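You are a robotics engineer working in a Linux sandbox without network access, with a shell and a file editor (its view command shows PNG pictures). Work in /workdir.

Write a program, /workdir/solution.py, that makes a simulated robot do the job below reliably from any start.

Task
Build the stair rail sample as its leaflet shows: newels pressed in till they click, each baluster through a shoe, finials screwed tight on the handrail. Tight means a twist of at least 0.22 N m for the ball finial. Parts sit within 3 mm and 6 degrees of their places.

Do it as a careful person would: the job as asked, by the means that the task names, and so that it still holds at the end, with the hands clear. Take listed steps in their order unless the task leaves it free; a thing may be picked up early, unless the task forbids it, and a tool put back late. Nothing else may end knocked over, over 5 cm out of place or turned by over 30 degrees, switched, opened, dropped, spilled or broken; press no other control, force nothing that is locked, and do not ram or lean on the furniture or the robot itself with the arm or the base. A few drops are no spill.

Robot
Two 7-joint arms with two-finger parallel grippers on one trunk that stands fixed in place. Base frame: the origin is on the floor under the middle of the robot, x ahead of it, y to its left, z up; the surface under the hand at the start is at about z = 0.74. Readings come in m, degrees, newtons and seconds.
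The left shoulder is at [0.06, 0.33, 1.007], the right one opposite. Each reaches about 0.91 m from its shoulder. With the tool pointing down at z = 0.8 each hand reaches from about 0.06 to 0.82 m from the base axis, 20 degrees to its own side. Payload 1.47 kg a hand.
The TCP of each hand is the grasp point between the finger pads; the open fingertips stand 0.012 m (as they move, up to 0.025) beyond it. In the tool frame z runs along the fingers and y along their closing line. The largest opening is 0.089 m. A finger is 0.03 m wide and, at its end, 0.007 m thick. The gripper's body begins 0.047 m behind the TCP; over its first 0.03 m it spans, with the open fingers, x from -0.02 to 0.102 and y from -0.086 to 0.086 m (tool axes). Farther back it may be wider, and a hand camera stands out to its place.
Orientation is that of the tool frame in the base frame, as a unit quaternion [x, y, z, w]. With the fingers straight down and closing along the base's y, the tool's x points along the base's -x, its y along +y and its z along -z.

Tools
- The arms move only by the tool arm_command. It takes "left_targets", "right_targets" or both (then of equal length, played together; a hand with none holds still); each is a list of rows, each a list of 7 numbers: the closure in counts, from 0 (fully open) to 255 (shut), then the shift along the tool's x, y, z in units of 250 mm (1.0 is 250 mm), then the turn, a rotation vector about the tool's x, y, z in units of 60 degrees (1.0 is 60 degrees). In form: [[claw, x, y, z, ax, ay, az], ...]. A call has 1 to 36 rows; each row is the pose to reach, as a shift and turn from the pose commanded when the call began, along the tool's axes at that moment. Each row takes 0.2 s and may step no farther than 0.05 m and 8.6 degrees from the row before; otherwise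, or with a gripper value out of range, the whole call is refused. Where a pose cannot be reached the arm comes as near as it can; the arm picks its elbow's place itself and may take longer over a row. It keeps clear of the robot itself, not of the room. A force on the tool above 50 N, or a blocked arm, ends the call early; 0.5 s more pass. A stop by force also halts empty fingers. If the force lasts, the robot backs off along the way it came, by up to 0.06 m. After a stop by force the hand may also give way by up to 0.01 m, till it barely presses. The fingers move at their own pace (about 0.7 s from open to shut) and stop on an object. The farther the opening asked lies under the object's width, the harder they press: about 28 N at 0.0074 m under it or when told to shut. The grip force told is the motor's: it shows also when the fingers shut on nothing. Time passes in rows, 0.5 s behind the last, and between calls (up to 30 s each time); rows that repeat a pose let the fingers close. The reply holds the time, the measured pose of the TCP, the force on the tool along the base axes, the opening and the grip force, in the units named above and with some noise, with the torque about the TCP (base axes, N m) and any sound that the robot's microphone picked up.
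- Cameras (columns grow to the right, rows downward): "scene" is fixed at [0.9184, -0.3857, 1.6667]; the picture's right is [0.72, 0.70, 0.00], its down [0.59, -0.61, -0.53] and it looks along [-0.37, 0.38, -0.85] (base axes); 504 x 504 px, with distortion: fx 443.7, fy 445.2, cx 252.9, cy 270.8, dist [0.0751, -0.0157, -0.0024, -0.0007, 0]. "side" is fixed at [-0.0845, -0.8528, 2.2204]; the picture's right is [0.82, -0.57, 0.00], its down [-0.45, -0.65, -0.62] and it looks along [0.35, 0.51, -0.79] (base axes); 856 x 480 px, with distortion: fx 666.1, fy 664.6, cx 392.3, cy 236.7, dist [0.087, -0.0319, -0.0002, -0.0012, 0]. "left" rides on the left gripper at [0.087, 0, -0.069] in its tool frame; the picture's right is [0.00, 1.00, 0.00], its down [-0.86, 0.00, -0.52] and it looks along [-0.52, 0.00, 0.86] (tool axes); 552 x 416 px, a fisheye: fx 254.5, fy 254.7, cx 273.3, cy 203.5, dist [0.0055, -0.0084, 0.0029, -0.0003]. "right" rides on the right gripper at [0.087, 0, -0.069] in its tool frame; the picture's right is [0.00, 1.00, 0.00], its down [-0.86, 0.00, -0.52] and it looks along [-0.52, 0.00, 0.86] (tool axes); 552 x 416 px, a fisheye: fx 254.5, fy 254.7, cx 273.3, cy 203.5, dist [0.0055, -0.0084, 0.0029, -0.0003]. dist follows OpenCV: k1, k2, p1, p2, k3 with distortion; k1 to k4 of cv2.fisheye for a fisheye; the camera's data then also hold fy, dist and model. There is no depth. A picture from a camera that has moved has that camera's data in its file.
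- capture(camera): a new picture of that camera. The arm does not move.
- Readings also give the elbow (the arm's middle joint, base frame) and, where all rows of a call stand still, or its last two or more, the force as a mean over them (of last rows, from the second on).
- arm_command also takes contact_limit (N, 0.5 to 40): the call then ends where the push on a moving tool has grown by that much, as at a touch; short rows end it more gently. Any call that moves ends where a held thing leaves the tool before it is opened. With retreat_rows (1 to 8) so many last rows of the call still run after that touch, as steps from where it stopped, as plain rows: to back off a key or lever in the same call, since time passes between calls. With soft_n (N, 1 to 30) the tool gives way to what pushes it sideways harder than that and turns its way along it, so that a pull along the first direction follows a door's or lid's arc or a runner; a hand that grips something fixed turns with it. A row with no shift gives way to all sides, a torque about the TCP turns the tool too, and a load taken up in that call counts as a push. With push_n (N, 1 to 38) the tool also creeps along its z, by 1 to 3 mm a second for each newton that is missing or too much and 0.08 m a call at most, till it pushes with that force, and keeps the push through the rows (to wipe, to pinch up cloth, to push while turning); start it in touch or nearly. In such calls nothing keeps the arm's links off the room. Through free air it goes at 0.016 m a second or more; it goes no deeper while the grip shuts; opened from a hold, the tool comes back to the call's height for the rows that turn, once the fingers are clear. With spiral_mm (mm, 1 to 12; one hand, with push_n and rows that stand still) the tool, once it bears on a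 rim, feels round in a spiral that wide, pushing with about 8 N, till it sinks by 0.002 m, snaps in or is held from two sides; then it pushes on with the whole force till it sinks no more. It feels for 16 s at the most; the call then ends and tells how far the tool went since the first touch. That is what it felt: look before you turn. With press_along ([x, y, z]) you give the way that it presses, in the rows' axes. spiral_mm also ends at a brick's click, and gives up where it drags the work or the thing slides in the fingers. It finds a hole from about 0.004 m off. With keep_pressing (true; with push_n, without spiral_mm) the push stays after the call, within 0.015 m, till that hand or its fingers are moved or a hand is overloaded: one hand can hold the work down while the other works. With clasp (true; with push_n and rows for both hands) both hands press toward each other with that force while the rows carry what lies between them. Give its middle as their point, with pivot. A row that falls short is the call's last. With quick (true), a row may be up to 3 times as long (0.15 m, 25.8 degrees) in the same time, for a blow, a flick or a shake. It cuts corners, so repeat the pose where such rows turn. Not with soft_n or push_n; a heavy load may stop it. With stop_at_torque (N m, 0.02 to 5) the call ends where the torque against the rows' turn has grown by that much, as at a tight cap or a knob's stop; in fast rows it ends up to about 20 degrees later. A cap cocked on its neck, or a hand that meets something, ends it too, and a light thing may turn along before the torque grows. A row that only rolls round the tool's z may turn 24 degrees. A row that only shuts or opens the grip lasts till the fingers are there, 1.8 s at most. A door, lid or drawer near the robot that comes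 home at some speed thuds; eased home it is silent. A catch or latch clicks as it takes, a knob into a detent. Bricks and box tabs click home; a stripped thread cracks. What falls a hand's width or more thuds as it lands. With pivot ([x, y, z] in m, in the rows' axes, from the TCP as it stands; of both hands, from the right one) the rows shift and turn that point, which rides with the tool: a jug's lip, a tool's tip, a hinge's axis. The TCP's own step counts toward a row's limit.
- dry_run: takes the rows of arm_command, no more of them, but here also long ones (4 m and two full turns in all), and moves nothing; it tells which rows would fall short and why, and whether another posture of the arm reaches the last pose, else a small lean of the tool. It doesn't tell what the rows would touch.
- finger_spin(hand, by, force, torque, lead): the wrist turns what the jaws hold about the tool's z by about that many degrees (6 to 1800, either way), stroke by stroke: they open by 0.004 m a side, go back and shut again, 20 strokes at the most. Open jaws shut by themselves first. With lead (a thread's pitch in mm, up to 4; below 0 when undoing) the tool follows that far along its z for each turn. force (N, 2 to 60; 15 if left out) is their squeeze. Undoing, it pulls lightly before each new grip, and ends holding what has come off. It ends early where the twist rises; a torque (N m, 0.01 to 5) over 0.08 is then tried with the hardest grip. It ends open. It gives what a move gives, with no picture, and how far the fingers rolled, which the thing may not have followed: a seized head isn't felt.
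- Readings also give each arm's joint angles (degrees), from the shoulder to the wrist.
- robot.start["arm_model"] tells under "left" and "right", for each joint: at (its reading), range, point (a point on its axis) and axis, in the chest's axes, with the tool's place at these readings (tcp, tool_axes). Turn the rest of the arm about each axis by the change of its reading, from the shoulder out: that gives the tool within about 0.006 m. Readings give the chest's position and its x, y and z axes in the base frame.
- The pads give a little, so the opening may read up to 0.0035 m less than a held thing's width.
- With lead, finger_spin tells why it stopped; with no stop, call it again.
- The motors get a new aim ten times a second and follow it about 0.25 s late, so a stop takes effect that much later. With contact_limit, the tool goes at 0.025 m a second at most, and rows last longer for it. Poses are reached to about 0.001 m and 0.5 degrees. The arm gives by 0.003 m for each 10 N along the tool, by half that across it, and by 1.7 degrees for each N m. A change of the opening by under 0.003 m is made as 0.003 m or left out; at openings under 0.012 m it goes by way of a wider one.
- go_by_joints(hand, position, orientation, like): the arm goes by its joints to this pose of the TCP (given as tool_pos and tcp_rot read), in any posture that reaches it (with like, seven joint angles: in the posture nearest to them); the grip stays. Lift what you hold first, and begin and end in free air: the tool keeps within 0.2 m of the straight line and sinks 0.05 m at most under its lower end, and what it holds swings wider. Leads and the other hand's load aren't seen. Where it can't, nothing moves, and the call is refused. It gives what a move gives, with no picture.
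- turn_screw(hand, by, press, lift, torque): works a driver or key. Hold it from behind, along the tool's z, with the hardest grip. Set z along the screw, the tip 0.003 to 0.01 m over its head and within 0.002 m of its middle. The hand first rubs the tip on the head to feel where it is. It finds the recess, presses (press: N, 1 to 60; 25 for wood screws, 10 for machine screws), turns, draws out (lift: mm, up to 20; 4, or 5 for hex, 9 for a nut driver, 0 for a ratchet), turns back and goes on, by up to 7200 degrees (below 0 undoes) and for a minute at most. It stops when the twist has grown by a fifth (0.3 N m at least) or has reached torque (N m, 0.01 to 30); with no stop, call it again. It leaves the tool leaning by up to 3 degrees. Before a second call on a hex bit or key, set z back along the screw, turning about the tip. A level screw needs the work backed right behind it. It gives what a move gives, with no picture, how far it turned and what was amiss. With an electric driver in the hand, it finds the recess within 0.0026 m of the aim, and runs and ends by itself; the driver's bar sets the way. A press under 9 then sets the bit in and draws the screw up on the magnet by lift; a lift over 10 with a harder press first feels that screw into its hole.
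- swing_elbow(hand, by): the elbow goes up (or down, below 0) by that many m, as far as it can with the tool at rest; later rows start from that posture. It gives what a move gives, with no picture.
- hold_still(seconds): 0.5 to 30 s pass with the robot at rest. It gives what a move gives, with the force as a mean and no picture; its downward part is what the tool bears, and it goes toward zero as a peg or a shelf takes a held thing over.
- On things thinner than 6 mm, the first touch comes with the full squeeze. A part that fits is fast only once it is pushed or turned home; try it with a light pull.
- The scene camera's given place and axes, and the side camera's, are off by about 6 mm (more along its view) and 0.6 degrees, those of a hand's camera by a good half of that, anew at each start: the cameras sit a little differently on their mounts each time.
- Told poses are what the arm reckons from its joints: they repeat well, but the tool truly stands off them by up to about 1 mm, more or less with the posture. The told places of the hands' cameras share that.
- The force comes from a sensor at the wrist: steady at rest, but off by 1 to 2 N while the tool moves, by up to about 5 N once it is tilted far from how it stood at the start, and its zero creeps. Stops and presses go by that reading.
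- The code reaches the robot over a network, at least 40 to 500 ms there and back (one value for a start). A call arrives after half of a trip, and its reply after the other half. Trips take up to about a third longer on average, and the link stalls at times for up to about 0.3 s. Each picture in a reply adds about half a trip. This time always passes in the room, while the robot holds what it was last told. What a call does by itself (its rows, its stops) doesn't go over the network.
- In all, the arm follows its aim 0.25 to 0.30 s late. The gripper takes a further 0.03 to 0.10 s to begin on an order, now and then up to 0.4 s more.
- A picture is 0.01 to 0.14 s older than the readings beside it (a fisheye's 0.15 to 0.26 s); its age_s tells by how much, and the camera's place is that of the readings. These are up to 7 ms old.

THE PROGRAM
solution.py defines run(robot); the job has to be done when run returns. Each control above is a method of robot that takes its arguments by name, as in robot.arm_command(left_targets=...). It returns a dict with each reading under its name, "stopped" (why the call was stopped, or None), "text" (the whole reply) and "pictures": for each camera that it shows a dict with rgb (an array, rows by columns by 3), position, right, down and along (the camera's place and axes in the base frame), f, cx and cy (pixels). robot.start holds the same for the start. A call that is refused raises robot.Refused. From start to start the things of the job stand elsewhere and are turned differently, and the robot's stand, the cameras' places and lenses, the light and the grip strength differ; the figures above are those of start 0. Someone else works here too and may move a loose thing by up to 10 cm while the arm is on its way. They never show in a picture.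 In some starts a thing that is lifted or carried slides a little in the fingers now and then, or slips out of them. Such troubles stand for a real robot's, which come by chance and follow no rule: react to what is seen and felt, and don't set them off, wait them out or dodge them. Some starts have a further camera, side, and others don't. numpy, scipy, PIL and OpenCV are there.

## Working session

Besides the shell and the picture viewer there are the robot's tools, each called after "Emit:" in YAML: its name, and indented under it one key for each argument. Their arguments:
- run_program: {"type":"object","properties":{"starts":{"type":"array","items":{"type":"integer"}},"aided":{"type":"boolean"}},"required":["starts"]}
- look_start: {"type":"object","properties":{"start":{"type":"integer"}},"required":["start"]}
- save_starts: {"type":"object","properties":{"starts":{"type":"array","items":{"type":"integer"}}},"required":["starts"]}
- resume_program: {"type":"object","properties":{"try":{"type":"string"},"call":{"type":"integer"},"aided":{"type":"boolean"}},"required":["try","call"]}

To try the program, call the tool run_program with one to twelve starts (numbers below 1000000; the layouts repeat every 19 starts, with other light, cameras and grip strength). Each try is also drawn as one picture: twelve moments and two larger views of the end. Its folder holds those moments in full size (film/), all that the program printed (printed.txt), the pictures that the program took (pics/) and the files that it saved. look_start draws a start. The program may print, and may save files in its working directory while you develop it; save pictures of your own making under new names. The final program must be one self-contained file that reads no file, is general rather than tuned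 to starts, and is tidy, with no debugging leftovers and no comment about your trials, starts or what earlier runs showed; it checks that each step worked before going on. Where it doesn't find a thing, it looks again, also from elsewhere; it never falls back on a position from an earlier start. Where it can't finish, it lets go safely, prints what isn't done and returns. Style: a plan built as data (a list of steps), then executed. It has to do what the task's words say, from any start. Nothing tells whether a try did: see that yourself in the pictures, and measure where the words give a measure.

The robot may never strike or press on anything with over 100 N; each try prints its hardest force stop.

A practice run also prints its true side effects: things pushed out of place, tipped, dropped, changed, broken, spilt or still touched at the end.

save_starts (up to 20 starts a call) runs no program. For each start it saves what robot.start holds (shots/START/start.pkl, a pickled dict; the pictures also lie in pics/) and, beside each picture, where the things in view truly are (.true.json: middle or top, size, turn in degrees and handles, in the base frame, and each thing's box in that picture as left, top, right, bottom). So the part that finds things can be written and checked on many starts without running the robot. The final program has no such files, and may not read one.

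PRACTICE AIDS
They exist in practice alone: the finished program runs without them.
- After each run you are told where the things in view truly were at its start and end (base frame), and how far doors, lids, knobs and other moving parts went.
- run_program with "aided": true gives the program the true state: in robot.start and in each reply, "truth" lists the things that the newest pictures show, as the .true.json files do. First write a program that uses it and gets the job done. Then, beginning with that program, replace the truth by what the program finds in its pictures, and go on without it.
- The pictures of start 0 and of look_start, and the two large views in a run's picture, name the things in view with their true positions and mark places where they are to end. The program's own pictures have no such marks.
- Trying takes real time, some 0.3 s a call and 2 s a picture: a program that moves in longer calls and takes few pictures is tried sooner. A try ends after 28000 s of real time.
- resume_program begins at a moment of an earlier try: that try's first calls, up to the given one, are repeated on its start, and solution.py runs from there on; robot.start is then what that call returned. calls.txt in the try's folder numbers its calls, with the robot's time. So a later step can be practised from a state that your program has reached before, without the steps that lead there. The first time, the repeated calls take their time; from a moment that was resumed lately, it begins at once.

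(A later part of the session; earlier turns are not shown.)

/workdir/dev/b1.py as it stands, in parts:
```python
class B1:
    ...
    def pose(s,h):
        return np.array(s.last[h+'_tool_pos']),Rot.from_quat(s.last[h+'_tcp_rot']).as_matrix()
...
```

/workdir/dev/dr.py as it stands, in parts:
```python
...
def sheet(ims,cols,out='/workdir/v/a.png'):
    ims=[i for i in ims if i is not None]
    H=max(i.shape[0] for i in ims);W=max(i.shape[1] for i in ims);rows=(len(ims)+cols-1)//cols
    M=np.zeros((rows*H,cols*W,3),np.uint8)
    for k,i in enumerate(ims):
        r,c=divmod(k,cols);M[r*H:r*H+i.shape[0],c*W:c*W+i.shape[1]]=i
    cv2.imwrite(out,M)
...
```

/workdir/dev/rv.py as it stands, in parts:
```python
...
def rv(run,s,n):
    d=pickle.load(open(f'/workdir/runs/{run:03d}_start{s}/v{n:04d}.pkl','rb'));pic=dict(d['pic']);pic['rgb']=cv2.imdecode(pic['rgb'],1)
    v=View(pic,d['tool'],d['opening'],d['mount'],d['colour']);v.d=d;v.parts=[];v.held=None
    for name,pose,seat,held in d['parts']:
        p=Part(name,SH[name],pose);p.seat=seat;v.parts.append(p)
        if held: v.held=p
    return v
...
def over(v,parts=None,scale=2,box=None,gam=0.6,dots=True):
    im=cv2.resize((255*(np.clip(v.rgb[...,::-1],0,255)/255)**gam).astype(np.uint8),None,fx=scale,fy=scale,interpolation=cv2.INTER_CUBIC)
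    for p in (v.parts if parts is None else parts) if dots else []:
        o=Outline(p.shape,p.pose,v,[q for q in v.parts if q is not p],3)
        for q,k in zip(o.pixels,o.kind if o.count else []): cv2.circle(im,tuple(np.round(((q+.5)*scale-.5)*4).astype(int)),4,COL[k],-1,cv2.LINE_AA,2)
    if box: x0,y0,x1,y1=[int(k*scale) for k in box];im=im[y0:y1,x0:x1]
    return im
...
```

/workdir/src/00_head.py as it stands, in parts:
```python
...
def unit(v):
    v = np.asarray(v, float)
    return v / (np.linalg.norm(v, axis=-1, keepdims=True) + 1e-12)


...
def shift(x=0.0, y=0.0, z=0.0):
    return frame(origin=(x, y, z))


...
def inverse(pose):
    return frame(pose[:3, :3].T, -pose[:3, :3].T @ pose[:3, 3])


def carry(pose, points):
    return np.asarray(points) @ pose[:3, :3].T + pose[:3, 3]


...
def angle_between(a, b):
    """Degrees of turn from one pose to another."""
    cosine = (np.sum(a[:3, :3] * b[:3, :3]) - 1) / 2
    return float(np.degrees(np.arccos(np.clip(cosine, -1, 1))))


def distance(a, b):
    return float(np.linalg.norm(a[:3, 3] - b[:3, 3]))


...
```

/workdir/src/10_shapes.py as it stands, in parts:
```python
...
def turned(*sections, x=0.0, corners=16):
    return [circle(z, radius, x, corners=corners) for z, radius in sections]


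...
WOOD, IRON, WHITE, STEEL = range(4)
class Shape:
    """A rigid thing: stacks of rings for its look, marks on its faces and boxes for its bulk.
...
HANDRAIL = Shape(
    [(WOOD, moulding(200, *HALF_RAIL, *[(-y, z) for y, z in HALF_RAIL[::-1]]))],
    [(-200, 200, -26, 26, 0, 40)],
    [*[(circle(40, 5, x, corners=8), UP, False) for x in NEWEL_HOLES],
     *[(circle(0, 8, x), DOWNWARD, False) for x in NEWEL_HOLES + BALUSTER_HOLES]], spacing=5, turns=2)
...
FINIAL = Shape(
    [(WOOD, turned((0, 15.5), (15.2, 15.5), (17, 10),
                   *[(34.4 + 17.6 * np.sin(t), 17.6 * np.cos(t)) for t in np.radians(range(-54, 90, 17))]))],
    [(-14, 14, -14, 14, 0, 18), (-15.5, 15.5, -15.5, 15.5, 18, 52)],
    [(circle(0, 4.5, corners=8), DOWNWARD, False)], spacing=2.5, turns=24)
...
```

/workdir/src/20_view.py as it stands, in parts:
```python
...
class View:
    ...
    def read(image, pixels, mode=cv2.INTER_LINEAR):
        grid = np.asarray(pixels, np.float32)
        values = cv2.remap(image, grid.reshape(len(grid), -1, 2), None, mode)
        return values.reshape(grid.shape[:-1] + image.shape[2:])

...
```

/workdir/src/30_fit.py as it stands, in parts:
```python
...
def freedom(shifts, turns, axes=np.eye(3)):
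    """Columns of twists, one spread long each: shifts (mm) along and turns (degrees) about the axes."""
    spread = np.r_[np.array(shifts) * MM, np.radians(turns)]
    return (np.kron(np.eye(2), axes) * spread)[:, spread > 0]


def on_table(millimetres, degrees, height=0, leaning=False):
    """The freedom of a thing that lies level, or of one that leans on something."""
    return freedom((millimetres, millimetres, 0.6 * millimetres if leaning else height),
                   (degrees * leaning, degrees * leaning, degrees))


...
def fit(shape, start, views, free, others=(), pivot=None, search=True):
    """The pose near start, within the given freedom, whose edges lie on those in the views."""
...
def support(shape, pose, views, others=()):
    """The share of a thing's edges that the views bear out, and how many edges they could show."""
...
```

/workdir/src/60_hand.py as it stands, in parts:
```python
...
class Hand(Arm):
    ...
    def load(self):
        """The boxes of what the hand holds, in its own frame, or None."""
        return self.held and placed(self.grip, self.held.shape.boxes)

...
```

View /workdir/v/a.png

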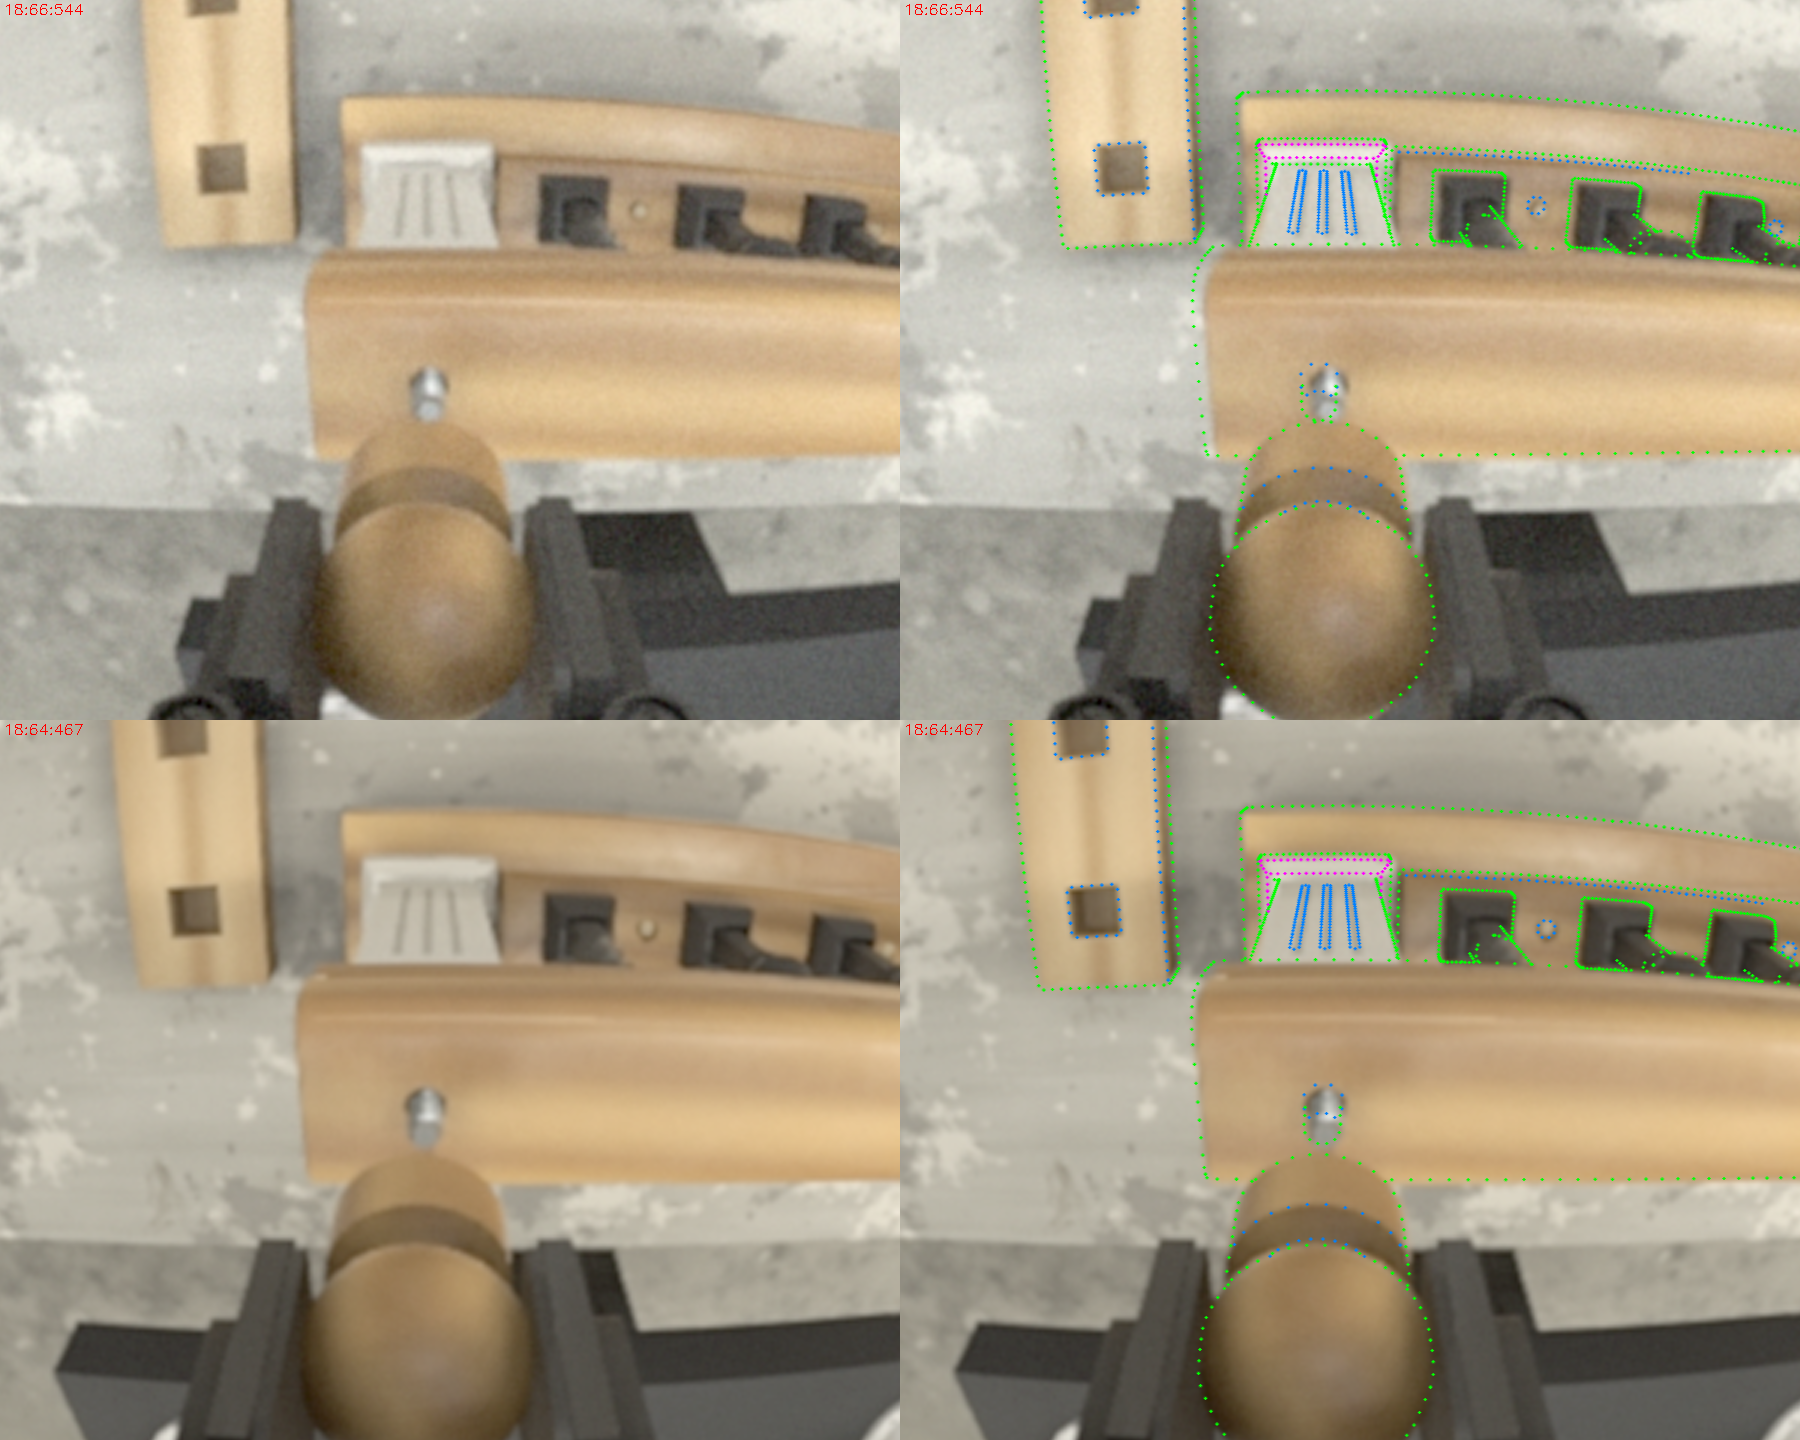

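```bash
cd /workdir; export OMP_NUM_THREADS=1 OPENBLAS_NUM_THREADS=1; sed -n 60,134p src/10_shapes.py; python3 - <<'E'
import pickle
d=pickle.load(open('/workdir/runs/018_start64/v0467.pkl','rb'))
print([t for t in d['truth'] if 'finial' in t['name'] or 'newel' in t['name']])
E
```

```text
            ends = [[*-axis, -axis @ rings[k, 0]], [*axis, axis @ rings[k + 1, 0]]]
            if hollow is None and axis @ (rings[k + 1, 0] - rings[k, 0]) > 0.01:
                self._hulls.append(np.r_[sides, ends])
        if hollow is None:
            return self._add_skin(material, rings, axis)
        bore = np.array(hollow, float)
        self._add_skin(material, np.r_[bore[:1], rings, bore[::-1]], None)
        sides = np.c_[normals.reshape(-1, 3), np.sum(normals * centres, 2).ravel()]
        for normal, centre in zip(*[faces[0] for faces in self._faces(bore)]):
            self._hulls.append(np.r_[sides, [[*-axis, -axis @ rings[0, 0]], ends[1], [*-normal, -normal @ centre]]])

    @staticmethod
    def _faces(rings):
        beside = np.roll(rings, -1, 1)
        normals = unit(np.cross(beside[1:] - rings[:-1], rings[1:] - beside[:-1]))
        return normals, (rings[:-1] + rings[1:] + beside[:-1] + beside[1:]) / 4

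    def _add_skin(self, material, rings, axis):
        """Edges with the two faces that meet there; without an axis the rings close on themselves."""
        normals, centres = self._faces(rings)
        count, corners = rings.shape[:2]
        for k, j in itertools.product(range(count), range(corners)):
            a, b = rings[k, j], rings[k, (j + 1) % corners]
            if k < count - 1:
                self._edges.append((a, rings[k + 1, j], normals[k, j - 1], normals[k, j],
                                    centres[k, j - 1], centres[k, j], material, corners < 12, 0))
            if axis is None and k == count - 1:
                continue
            below = (normals[k - 1, j], centres[k - 1, j]) if k or axis is None else (-axis, rings[0].mean(0))
            above = (normals[k, j], centres[k, j]) if k < count - 1 else (axis, rings[k].mean(0))
            self._edges.append((a, b, below[0], above[0], below[1], above[1], material, True, 0))

    def _add_mark(self, outline, normal, brighter):
        middle = outline.mean(0)
        for a, b in zip(outline, np.roll(outline, -1, 0)):
            beyond = a + b - middle
            sides = (middle, beyond) if brighter else (beyond, middle)
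            self._edges.append((a, b, normal, normal, *sides, self.material, False, 1))

    def _sample(self, spacing):
        a, b, n1, n2, c1, c2, material, crisp, mark = (np.array(column) for column in zip(*self._edges))
        length = np.linalg.norm(b - a, axis=1)
        along = unit(b - a)
        into = [unit(c - a - along * np.sum((c - a) * along, 1, keepdims=True)) for c in (c1, c2)]
        counts = np.maximum(1, np.round(length / spacing)).astype(int)
        edge = np.repeat(np.arange(len(a)), counts)
        share = np.concatenate([(np.arange(n) + 0.5) / n for n in counts])
        self.points = (a[edge] + (b - a)[edge] * share[:, None]) * MM
        self.along, self.length = along[edge], (length / counts)[edge] * MM
        self.normals, self.into = np.stack([n1, n2], 1)[edge], np.stack(into, 1)[edge]
        self.sharp = (crisp & (np.sum(n1 * n2, 1) < 0.93))[edge]
        self.stuff, self.mark = material[edge], mark[edge] > 0

    def hides(self, eye, points, slack=0.0003):
        """Which of the points lie behind this thing as seen from the eye (all in its own frame)."""
        rays = points - eye
        reach = np.clip((rays @ (self.middle - eye)) / np.sum(rays * rays, 1), 0, 1)
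        near = np.linalg.norm(eye + rays * reach[:, None] - self.middle, axis=1) < self.radius
        hidden = np.zeros(len(points), bool)
        if near.any():
            room = (self.planes[..., 3] - slack - self.planes[..., :3] @ eye)[..., None]
            rate = self.planes[..., :3] @ rays[near].T
            crossing = room / np.where(np.abs(rate) < 1e-12, 1e-12, rate)
            enter = np.where(rate < -1e-12, crossing, 0).max(1)
            leave = np.where(rate > -1e-12, crossing, 1).min(1)
            hidden[near] = (np.maximum(enter, 0) < np.minimum(leave, 1)).any(0)
        return hidden

    def contains(self, points, slack=0.0):
        return ((self.planes[..., :3] @ points.T) < self.planes[..., 3:] + slack).all(1).any(0)

    def alike(self):
        """The turns that leave the thing looking the same."""
        return [turn("z", 360 * k / self.turns) for k in range(self.turns)]

[{'name': 'white newel skirt', 'centre': [0.525, 0.15, 0.785], 'size': [0.059, 0.059, 0.026], 'yaw': -91.0, 'tilt': 0, 'foot_top_z': [0.772, 0.798]}, {'name': 'oak newel skirt', 'centre': [0.524, -0.191, 0.785], 'size': [0.059, 0.059, 0.026], 'yaw': 0.0, 'tilt': 0, 'foot_top_z': [0.772, 0.798]}, {'name': 'white newel', 'centre': [0.524, 0.15, 0.867], 'size': [0.042, 0.042, 0.233], 'yaw': 90.0, 'tilt': 0, 'foot_top_z': [0.75, 0.983]}, {'name': 'oak newel', 'centre': [0.524, -0.19, 0.867], 'size': [0.042, 0.042, 0.233], 'yaw': 180.0, 'tilt': 0, 'foot_top_z': [0.75, 0.983]}, {'name': 'ball finial', 'centre': [0.689, -0.327, 0.766], 'size': [0.034, 0.034, 0.052], 'yaw': 118.0, 'tilt': 0, 'foot_top_z': [0.74, 0.791]}]
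```

```bash
cd /workdir; export OMP_NUM_THREADS=1 OPENBLAS_NUM_THREADS=1; cat > dev/t_stud.py <<'E'
import sys;sys.path.insert(0,'/workdir/dev')
from rv import *
import re
STUD=Shape([(STEEL,turned((180,4),(233,4),corners=12))],[(-4,4,-4,4,180,233)],spacing=1.5)
P=lambda x:np.array([float(a) for a in re.search(r' p \[([^\]]*)\]',x).group(1).split()])
F=lambda x:np.array(eval(re.search(r' F (\[[^\]]*\])',x).group(1)))
R=[]
for f in sorted(glob.glob('/workdir/runs/01[568]_start*/log.txt')):
    L=open(f).read().splitlines();run,s=map(int,re.findall(r'\d+',f[14:25]))
    for i,l in enumerate(L):
        if '== screw' not in l: continue
        j=max(k for k in range(i) if '== lower' in L[k]);n=int(re.match(r'\[(\d+)',L[j]).group(1))
        arms=[x for x in L[j:i] if '] arm' in x]
        v=rv(run,s,n);fin=v.held
        if fin is None: continue
        others=[p for p in v.parts if p is not fin]
        axes=v.tool[:3,:3]
        fin.pose=fit(FINIAL,fin.pose,[v],freedom((0.7,.3,.7),(0,.5,0),axes),others,carry(v.tool,(0,0,.01)),False)
        nw=min((p for p in others if 'newel' in p.name and p.seat is not None),key=lambda p:distance(p.pose,fin.pose));hr=[p for p in others if p.name=='handrail'][0]
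        rest=[p for p in v.parts if p is not nw]
        st=fit(STUD,nw.pose,[v],on_table(2,0),rest);sh=support(STUD,st,[v],rest)
        st2=fit(STUD,shift(.003,-.002)@nw.pose,[v],on_table(2,0),rest)
        h=fit(HANDRAIL,hr.pose,[v],on_table(2,.3),[p for p in v.parts if p is not hr])
        hp=(h@inverse(hr.pose)@nw.pose)
        tool=v.tool[:2,3]*1000-fin.pose[:2,3]*1000
        land=P(arms[-1])[:2]+ (v.tool[:2,3]*1000-P([x for x in L[:j] if '] go_' in x][-1])[:2])+np.where(np.abs(F(arms[-1])-F(arms[0]))[:2]>1,(F(arms[-1])-F(arms[0]))[:2]/4,0)
        old=P(arms[0])[:2]+(v.tool[:2,3]*1000-P([x for x in L[:j] if '] go_' in x][-1])[:2])
        row=[old-land,nw.pose[:2,3]*1000+tool-land,st[:2,3]*1000+tool-land,hp[:2,3]*1000+tool-land]
        T=[t for t in v.d['truth'] or [] if 'finial' in t['name'] and np.linalg.norm(t['centre']-fin.middle)<.01];tn=[t for t in v.d['truth'] or [] if t['name']==nw.name]
        tr=((st-fin.pose)[:2,3]-(np.array(tn[0]['centre'])-T[0]['centre'])[:2])*1000 if T and tn else ''
        ax=np.array([[*unit(axes[:2,0])],[*unit(axes[:2,1])]]);row=[ax@r for r in row];R.append(row)
        print(run,s,nw.name[:3],len(arms),*np.round(row,1),np.round(sh,2),'%.1f'%(distance(st,st2)*1000),np.round(ax@tr,1) if len(tr) else '')
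R=np.array(R);print('old/prior/stud/handrail mean',R.mean(0).round(2).tolist(),'sd',R.std(0).round(2).tolist())
E
timeout 550 python3 dev/t_stud.py
```

```text
15 39 whi 6 [ 1.4 -0.4] [0.6 1.3] [0.8 0.4] [0.2 0.3] [ 0.53 15.87] 3.4 
15 39 oak 2 [ 0.7 -0.3] [-1.1 -1.3] [-1.1  0.1] [-0.2 -0.7] [ 0.63 16.18] 1.0 [-0.9  0.6]
15 40 whi 2 [-1.2 -0.5] [-1.6 -0.8] [ 0.1 -0.6] [-0.   0.7] [ 0.62 15.92] 0.7 [0.5 0.6]
15 40 oak 2 [-0.5 -0. ] [ 0.5 -1.7] [0.7 0.1] [0.7 0.2] [ 0.54 15.69] 4.7 
15 41 whi 2 [-1.3 -0.3] [-2.8 -2.3] [-0.9 -0.9] [-1.8 -0.4] [ 0.56 16.11] 0.6 
15 41 oak 2 [-1.  -0.5] [0.3 2. ] [ 0.5 -0.2] [-1.2 -0.4] [ 0.53 16.43] 0.6 [-0.2 -0.1]
15 42 whi 2 [0.4 0.2] [-0.2  0.1] [0.8 0.1] [-0.2  0.3] [ 0.51 15.75] 3.0 
15 42 oak 2 [-0.4 -1.1] [-2.9 -0.6] [-0.8 -0.3] [ 0.3 -1.1] [ 0.46 15.1 ] 1.3 [-1.9 -0.1]
15 43 whi 2 [-0.   0.2] [-3.3 -2.7] [-0.1 -1.2] [-0.9 -1.1] [ 0.6  15.83] 0.2 
15 43 oak 2 [-0.2 -0.4] [-3.3 -0.3] [-0.3  0. ] [-1.1 -1. ] [ 0.6  15.81] 0.6 [ 0.3 -0.6]
15 44 whi 4 [-2.6 -0.3] [0.8 1. ] [0.4 0.1] [-0.2 -0.3] [ 0.61 16.03] 0.1 
15 44 oak 2 [-0.2 -0.5] [-1.4 -0.2] [ 0.4 -0.3] [-1.2 -1.2] [ 0.59 16.06] 0.3 [-0.  -0.9]
15 45 whi 6 [ 1.2 -0.4] [ 0.3 -1.6] [ 0.7 -0.4] [-0.5  0. ] [ 0.49 15.33] 3.3 
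15 45 oak 2 [-0.7  0.4] [ 0.5 -0.5] [ 1.  -0.2] [-0.3 -0.3] [ 0.54 16.29] 1.2 [-0.3  0.4]
15 46 whi 6 [ 0.5 -0.1] [-2.3 -1.5] [-0.5 -0.6] [-0.7 -0.2] [ 0.53 16.15] 0.3 
15 46 oak 2 [-0.5  0.2] [-3.3  0.5] [-3.2 -0.8] [-1.3 -0.2] [ 0.54 16.13] 1.5 [-1.8 -0.8]
15 47 whi 2 [-1.9 -0.1] [ 0.6 -3.3] [-0.1 -1.1] [-0.8 -0.3] [ 0.54 16.72] 1.6 [ 0.3 -0.1]
15 47 oak 2 [-0.1 -0.2] [-1.  -1.3] [-0.1  0.5] [-2.3  0.8] [ 0.53 16.68] 0.3 
15 48 whi 6 [ 1.3 -0.5] [0.5 0.2] [ 1.4 -0.4] [0.4 0.2] [ 0.57 16.42] 2.3 
15 48 oak 2 [-0.9  0.5] [-1.2  1. ] [-2.4  1.2] [-0.7  0.8] [ 0.66 16.05] 5.3 [-2.1 -0.1]
15 49 whi 2 [-0.4 -0.2] [2.7 0.6] [ 3.1 -0.1] [-1.4  0.5] [ 0.5  15.83] 1.3 [ 3.2 -0.8]
15 49 oak 6 [1.1 0.7] [ 0.3 -3. ] [-0.2  0.6] [0.2 0.4] [ 0.53 16.62] 0.7 
16 50 whi 2 [-0.3  0.3] [-1.1  0.3] [-0.   0.1] [-0.6  1.1] [ 0.56 16.17] 0.5 
16 50 oak 2 [-0.4 -0.2] [1.  1.4] [ 0.3 -0.6] [-0.1 -0.5] [ 0.56 15.8 ] 1.7 [ 0.1 -0.3]
16 53 whi 2 [-1. -0.] [-0.5 -0.6] [ 0.8 -0.4] [ 0.2 -0.1] [ 0.54 15.28] 2.0 
16 53 oak 2 [ 1.1 -0.2] [-2.5 -1.6] [-0.9 -0.6] [0.6 0.8] [ 0.55 15.63] 1.5 [-1.2 -0.1]
16 55 whi 2 [-2.6  0. ] [-1.6 -0.4] [-3.  -0.6] [-0.8  0.1] [ 0.58 15.1 ] 2.8 
16 55 oak 2 [-0.3 -0.2] [-1.7 -3.6] [ 0.4 -0.9] [-0.1 -1.6] [ 0.51 16.74] 0.2 [0.7 0.4]
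16 56 whi 2 [-2.3 -0.6] [-0.  -2.2] [-0.2 -0.5] [-1.4  0.2] [ 0.6  15.98] 0.4 [ 0.2 -0.4]
16 56 oak 2 [ 0.  -0.4] [-2.9  2.3] [0.2 0.2] [-1.5  0.1] [ 0.6  16.71] 0.4 
16 58 whi 2 [-0.6  0.3] [-0.  -2.4] [ 0.6 -0.1] [-1.   0.5] [ 0.54 16.13] 1.8 
16 58 oak 2 [ 0.2 -0.2] [-2.4  2.5] [ 0.7 -0.2] [-0.6  0.1] [ 0.52 16.15] 0.7 [ 0.1 -0.2]
16 59 whi 2 [-0.2 -0.8] [ 0.1 -0.5] [ 1.  -0.1] [-1.3  0.8] [ 0.56 15.87] 0.3 [0.9 0.7]
16 59 oak 2 [-1.  -0.7] [-0.5 -0.6] [ 0.4 -0.5] [-0.9 -0.3] [ 0.54 15.79] 2.6 
16 60 whi 2 [0.  0.4] [ 1.1 -1. ] [ 2.6 -0.4] [-0.5  0.3] [ 0.56 15.82] 1.2 
16 60 oak 2 [ 0.3 -0.5] [-2.3 -1.8] [-1.2 -1.1] [-0.4 -1.5] [ 0.52 15.67] 1.5 [-1.  -1.6]
16 61 whi 6 [ 1.4 -1. ] [-0.4 -0.1] [0.9 0.2] [0.5 0.7] [ 0.5  16.01] 2.8 [0.  0.4]
16 61 oak 2 [-0.6 -0.8] [-2.5 -0.9] [ 0.2 -0.4] [ 0.1 -0.4] [ 0.57 16.41] 0.4 
18 62 whi 2 [-1.3 -0.6] [ 2.9 -2.8] [ 4.4 -0.7] [ 1.6 -0.8] [ 0.44 16.72] 2.1 
18 62 oak 2 [-0.5 -0.3] [-0.9  0.2] [0.8 0.5] [ 1.4 -1.5] [ 0.48 16.62] 3.2 [0.4 0.1]
18 63 whi 2 [0.  0.6] [ 0.6 -1.5] [-0.2 -0. ] [-0.6  0.6] [ 0.54 15.89] 2.9 
18 63 oak 10 [-0.5 -1.2] [ 0.2 -0.9] [0.8 0.3] [-0.5 -0.4] [ 0.53 15.72] 2.6 [ 0.6 -0.4]
18 64 whi 6 [ 1.2 -0.4] [ 0.8 -0.9] [ 0.3 -0.5] [-0.3 -0.1] [ 0.61 16.25] 0.3 
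18 64 oak 2 [-0.5 -0.1] [-2.   0.4] [ 0.4 -0.1] [-0.8 -0.5] [ 0.54 15.45] 0.3 [-0.  -0.5]
18 65 whi 2 [-0.2 -0.3] [0.5 4.2] [-0.   0.1] [-1.3  0.7] [ 0.52 15.1 ] 2.7 
18 65 oak 2 [-0.7 -0.1] [ 0.8 -3.5] [ 1.  -0.7] [ 0.3 -0.9] [ 0.53 15.6 ] 0.3 [ 0.6 -0.6]
18 66 whi 2 [-1.8 -0.5] [ 1.4 -2. ] [ 1.8 -0.1] [0.3 0.9] [ 0.55 15.48] 1.5 
18 67 whi 2 [-0.5  0.3] [-1.3 -1.9] [ 0.1 -0. ] [-0.7  0.5] [ 0.58 15.33] 2.2 
18 67 oak 2 [-0.1 -0.3] [-0.3  2.2] [ 1.9 -0.1] [ 0.5 -0.8] [ 0.59 15.96] 0.3 [ 1.8 -1. ]
18 68 whi 2 [-1.4 -0.2] [2.5 1.5] [ 1.3 -0.2] [-1.   0.6] [ 0.56 15.32] 2.2 [0.7 0.1]
18 68 oak 2 [0.3 0.2] [-1.8 -0.5] [0.8 0.1] [ 1.  -1.1] [ 0.51 15.52] 0.4 
18 69 whi 2 [-1.7  1.2] [-1.4 -0.4] [0.4 0.6] [-0.4  1.3] [ 0.58 16.67] 1.0 
18 69 oak 2 [-1.1  1. ] [-3.5  3. ] [-3.2  0.5] [-0.1  0.1] [ 0.34 15.53] 3.8 [-3.  0.]
18 70 whi 4 [-3.2 -0.2] [-2.7 -0.9] [-0.8 -0.9] [-2.1 -0.4] [ 0.54 16.1 ] 2.6 [-0.7 -0.3]
18 71 whi 6 [1.9 0. ] [-0.4  0. ] [ 0.1 -0.3] [0.3 0.2] [ 0.55 15.8 ] 3.4 
18 71 oak 2 [-1.2 -0.2] [ 1.8 -0.2] [-0.3 -0.1] [-1.   0.2] [ 0.67 15.58] 0.3 [-1.1 -0.5]
18 72 whi 6 [ 1.1 -0.9] [-1.2 -0.2] [0.2 0.3] [-0.9  0. ] [ 0.56 16.71] 0.8 
18 72 oak 2 [-0.1 -0.1] [-3.5 -0.6] [-2. -0.] [ 1.  -0.8] [ 0.37 16.16] 2.6 [-2.1  0.2]
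18 73 whi 2 [-0.9 -0.1] [-2.4 -0.7] [-0.5 -0.5] [-0.9  0.3] [ 0.55 16.34] 0.3 
18 73 oak 2 [-0.2 -0.8] [-0.1  0.6] [ 1.3 -0.5] [-0.4 -0.7] [ 0.58 16.39] 0.5 [0.5 0.3]
old/prior/stud/handrail mean [[-0.38, -0.19], [-0.72, -0.48], [0.2, -0.2], [-0.42, -0.09]] sd [[1.04, 0.46], [1.6, 1.6], [1.3, 0.47], [0.8, 0.68]]
```

```bash
cd /workdir; export OMP_NUM_THREADS=1 OPENBLAS_NUM_THREADS=1; ls runs/018_start71/v02[1-3]*; cat > /tmp/t5.py <<'E'
import sys;sys.path.insert(0,'/workdir/dev')
from rv import *
v=rv(18,71,222);part=v.held;others=[p for p in v.parts if p is not part]
T=min((t for t in v.d['truth'] if 'twisted' in t['name']),key=lambda t:np.linalg.norm(t['centre']-part.middle));print(T)
axes,pivot=v.tool[:3,:3],carry(v.tool,(0,0,0.01));p0=part.pose;ims=[over(v,[],3,(180,100,400,330))]
for sunk in (0,.012,.024,.036):
    p=fit(part.shape,shift(z=-sunk)@p0,[v],freedom((4,.3,4),(0,5,0),axes),others,pivot)
    print(sunk,((carry(p,part.shape.middle)-T['centre'])*1000).round(1),angle_between(p,p0).round(1),np.round(support(part.shape,p,[v],others),2))
    part.pose=p;ims.append(over(v,[part],3,(180,100,400,330)))
sheet(ims,3)
E
python3 /tmp/t5.py; grep -h "== inspect" -A1 runs/01[568]_start*/log.txt | grep fit | sed -E 's/.*fit (.*) moved.*share ([0-9.]+)\/([0-9]+).*/\1,\2,\3/' | python3 -c "
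import sys,collections,numpy as np
D=collections.defaultdict(list)
for l in sys.stdin:
    n,s,e=l.strip().split(',');D[n].append((float(s),int(e)))
for n,v in D.items():
    v=np.array(v);print(n,len(v),'share',np.sort(v[:,0])[:8],np.median(v[:,0]),'edges',np.sort(v[:,1])[:8],np.median(v[:,1]))
"
```

```text
runs/018_start71/v0210.pkl
runs/018_start71/v0215.pkl
runs/018_start71/v0219.pkl
runs/018_start71/v0222.pkl
runs/018_start71/v0231.pkl
runs/018_start71/v0234.pkl
runs/018_start71/v0239.pkl
{'name': 'twisted baluster', 'centre': [0.457, -0.168, 0.909], 'size': [0.016, 0.016, 0.193], 'yaw': -93.0, 'tilt': 3, 'foot_top_z': [0.812, 1.006]}
shoe rail 36 share [0.52 0.54 0.54 0.55 0.56 0.57 0.57 0.58] 0.615 edges [289. 290. 290. 290. 290. 290. 290. 290.] 292.0
shoe 144 share [0.24 0.33 0.35 0.35 0.36 0.37 0.39 0.4 ] 0.61 edges [57. 57. 58. 58. 58. 58. 58. 58.] 60.0
twisted baluster 69 share [0.24 0.25 0.26 0.27 0.27 0.27 0.28 0.3 ] 0.41 edges [38. 68. 70. 72. 72. 77. 78. 78.] 91.0
knuckle baluster 70 share [0.14 0.16 0.19 0.19 0.2  0.22 0.26 0.27] 0.385 edges [72. 80. 84. 86. 87. 92. 92. 93.] 96.0
white newel 33 share [0.44 0.46 0.49 0.49 0.49 0.5  0.5  0.5 ] 0.57 edges [251. 251. 273. 395. 397. 399. 399. 401.] 417.0
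oak newel 33 share [0.33 0.33 0.35 0.38 0.4  0.4  0.41 0.42] 0.45 edges [255. 269. 293. 297. 305. 319. 332. 335.] 353.0
white skirt 32 share [0.47 0.49 0.5  0.53 0.57 0.59 0.59 0.61] 0.685 edges [121. 122. 123. 138. 140. 140. 141. 141.] 143.5
oak skirt 32 share [0.32 0.33 0.36 0.38 0.38 0.4  0.43 0.44] 0.54 edges [123. 139. 141. 141. 142. 142. 143. 144.] 145.5
handrail 31 share [0.48 0.52 0.53 0.59 0.59 0.6  0.61 0.62] 0.69 edges [158. 162. 162. 163. 164. 164. 165. 165.] 168.0
finial 59 share [0.44 0.45 0.46 0.47 0.47 0.47 0.48 0.48] 0.55 edges [86. 87. 87. 87. 88. 88. 89. 89.] 91.0Traceback (most recent call last):
  File "/tmp/t5.py", line 8, in <module>
    print(sunk,((carry(p,part.shape.middle)-T['centre'])*1000).round(1),angle_between(p,p0).round(1),np.round(support(part.shape,p,[v],others),2))
                                                                        ^^^^^^^^^^^^^^^^^^^^^^^^^
AttributeError: 'float' object has no attribute 'round'
```

View /workdir/v/a.png

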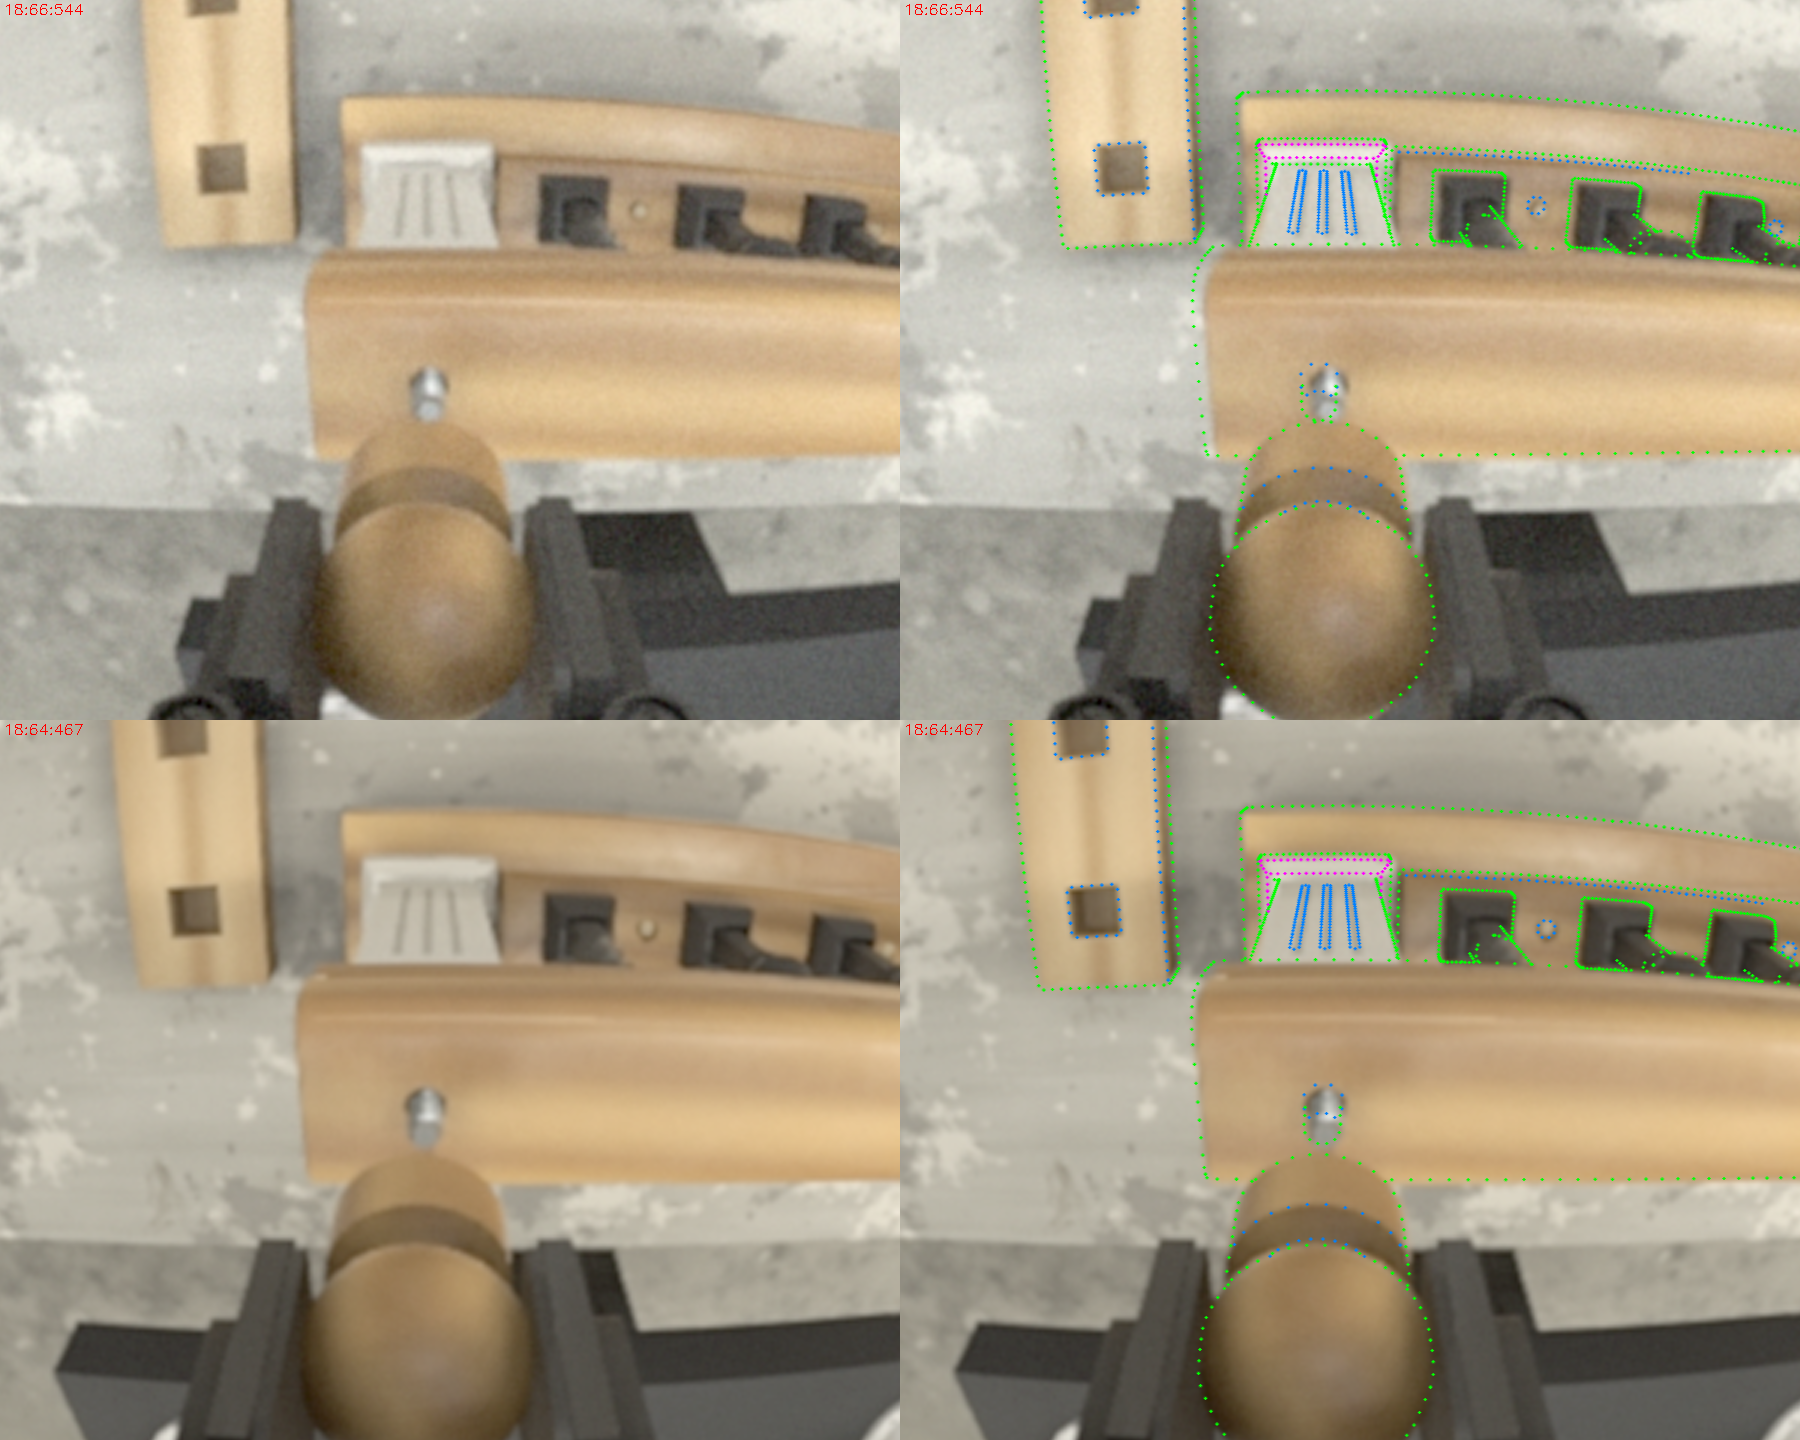

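```bash
cd /workdir; export OMP_NUM_THREADS=1 OPENBLAS_NUM_THREADS=1; sed -i 's/angle_between(p,p0).round(1)/round(angle_between(p,p0),1)/; s/v,\[\],3,/v,[],2,/; s/\[part\],3,/[part],2,/; s/sheet(ims,3)/sheet(ims,5)/; s/(180,100,400,330)/(200,110,350,330)/g' /tmp/t5.py; python3 /tmp/t5.py
```

```text
{'name': 'twisted baluster', 'centre': [0.457, -0.168, 0.909], 'size': [0.016, 0.016, 0.193], 'yaw': -93.0, 'tilt': 3, 'foot_top_z': [0.812, 1.006]}
0 [-18.1   5.6  25.2] 10.9 [ 0.17 71.1 ]
0.012 [-22.4   6.   16.3] 13.1 [ 0.22 69.71]
0.024 [-23.3   5.8   4.5] 10.1 [ 0.21 83.04]
0.036 [-30.8   6.1  -9.7] 16.3 [ 0.22 79.16]
```

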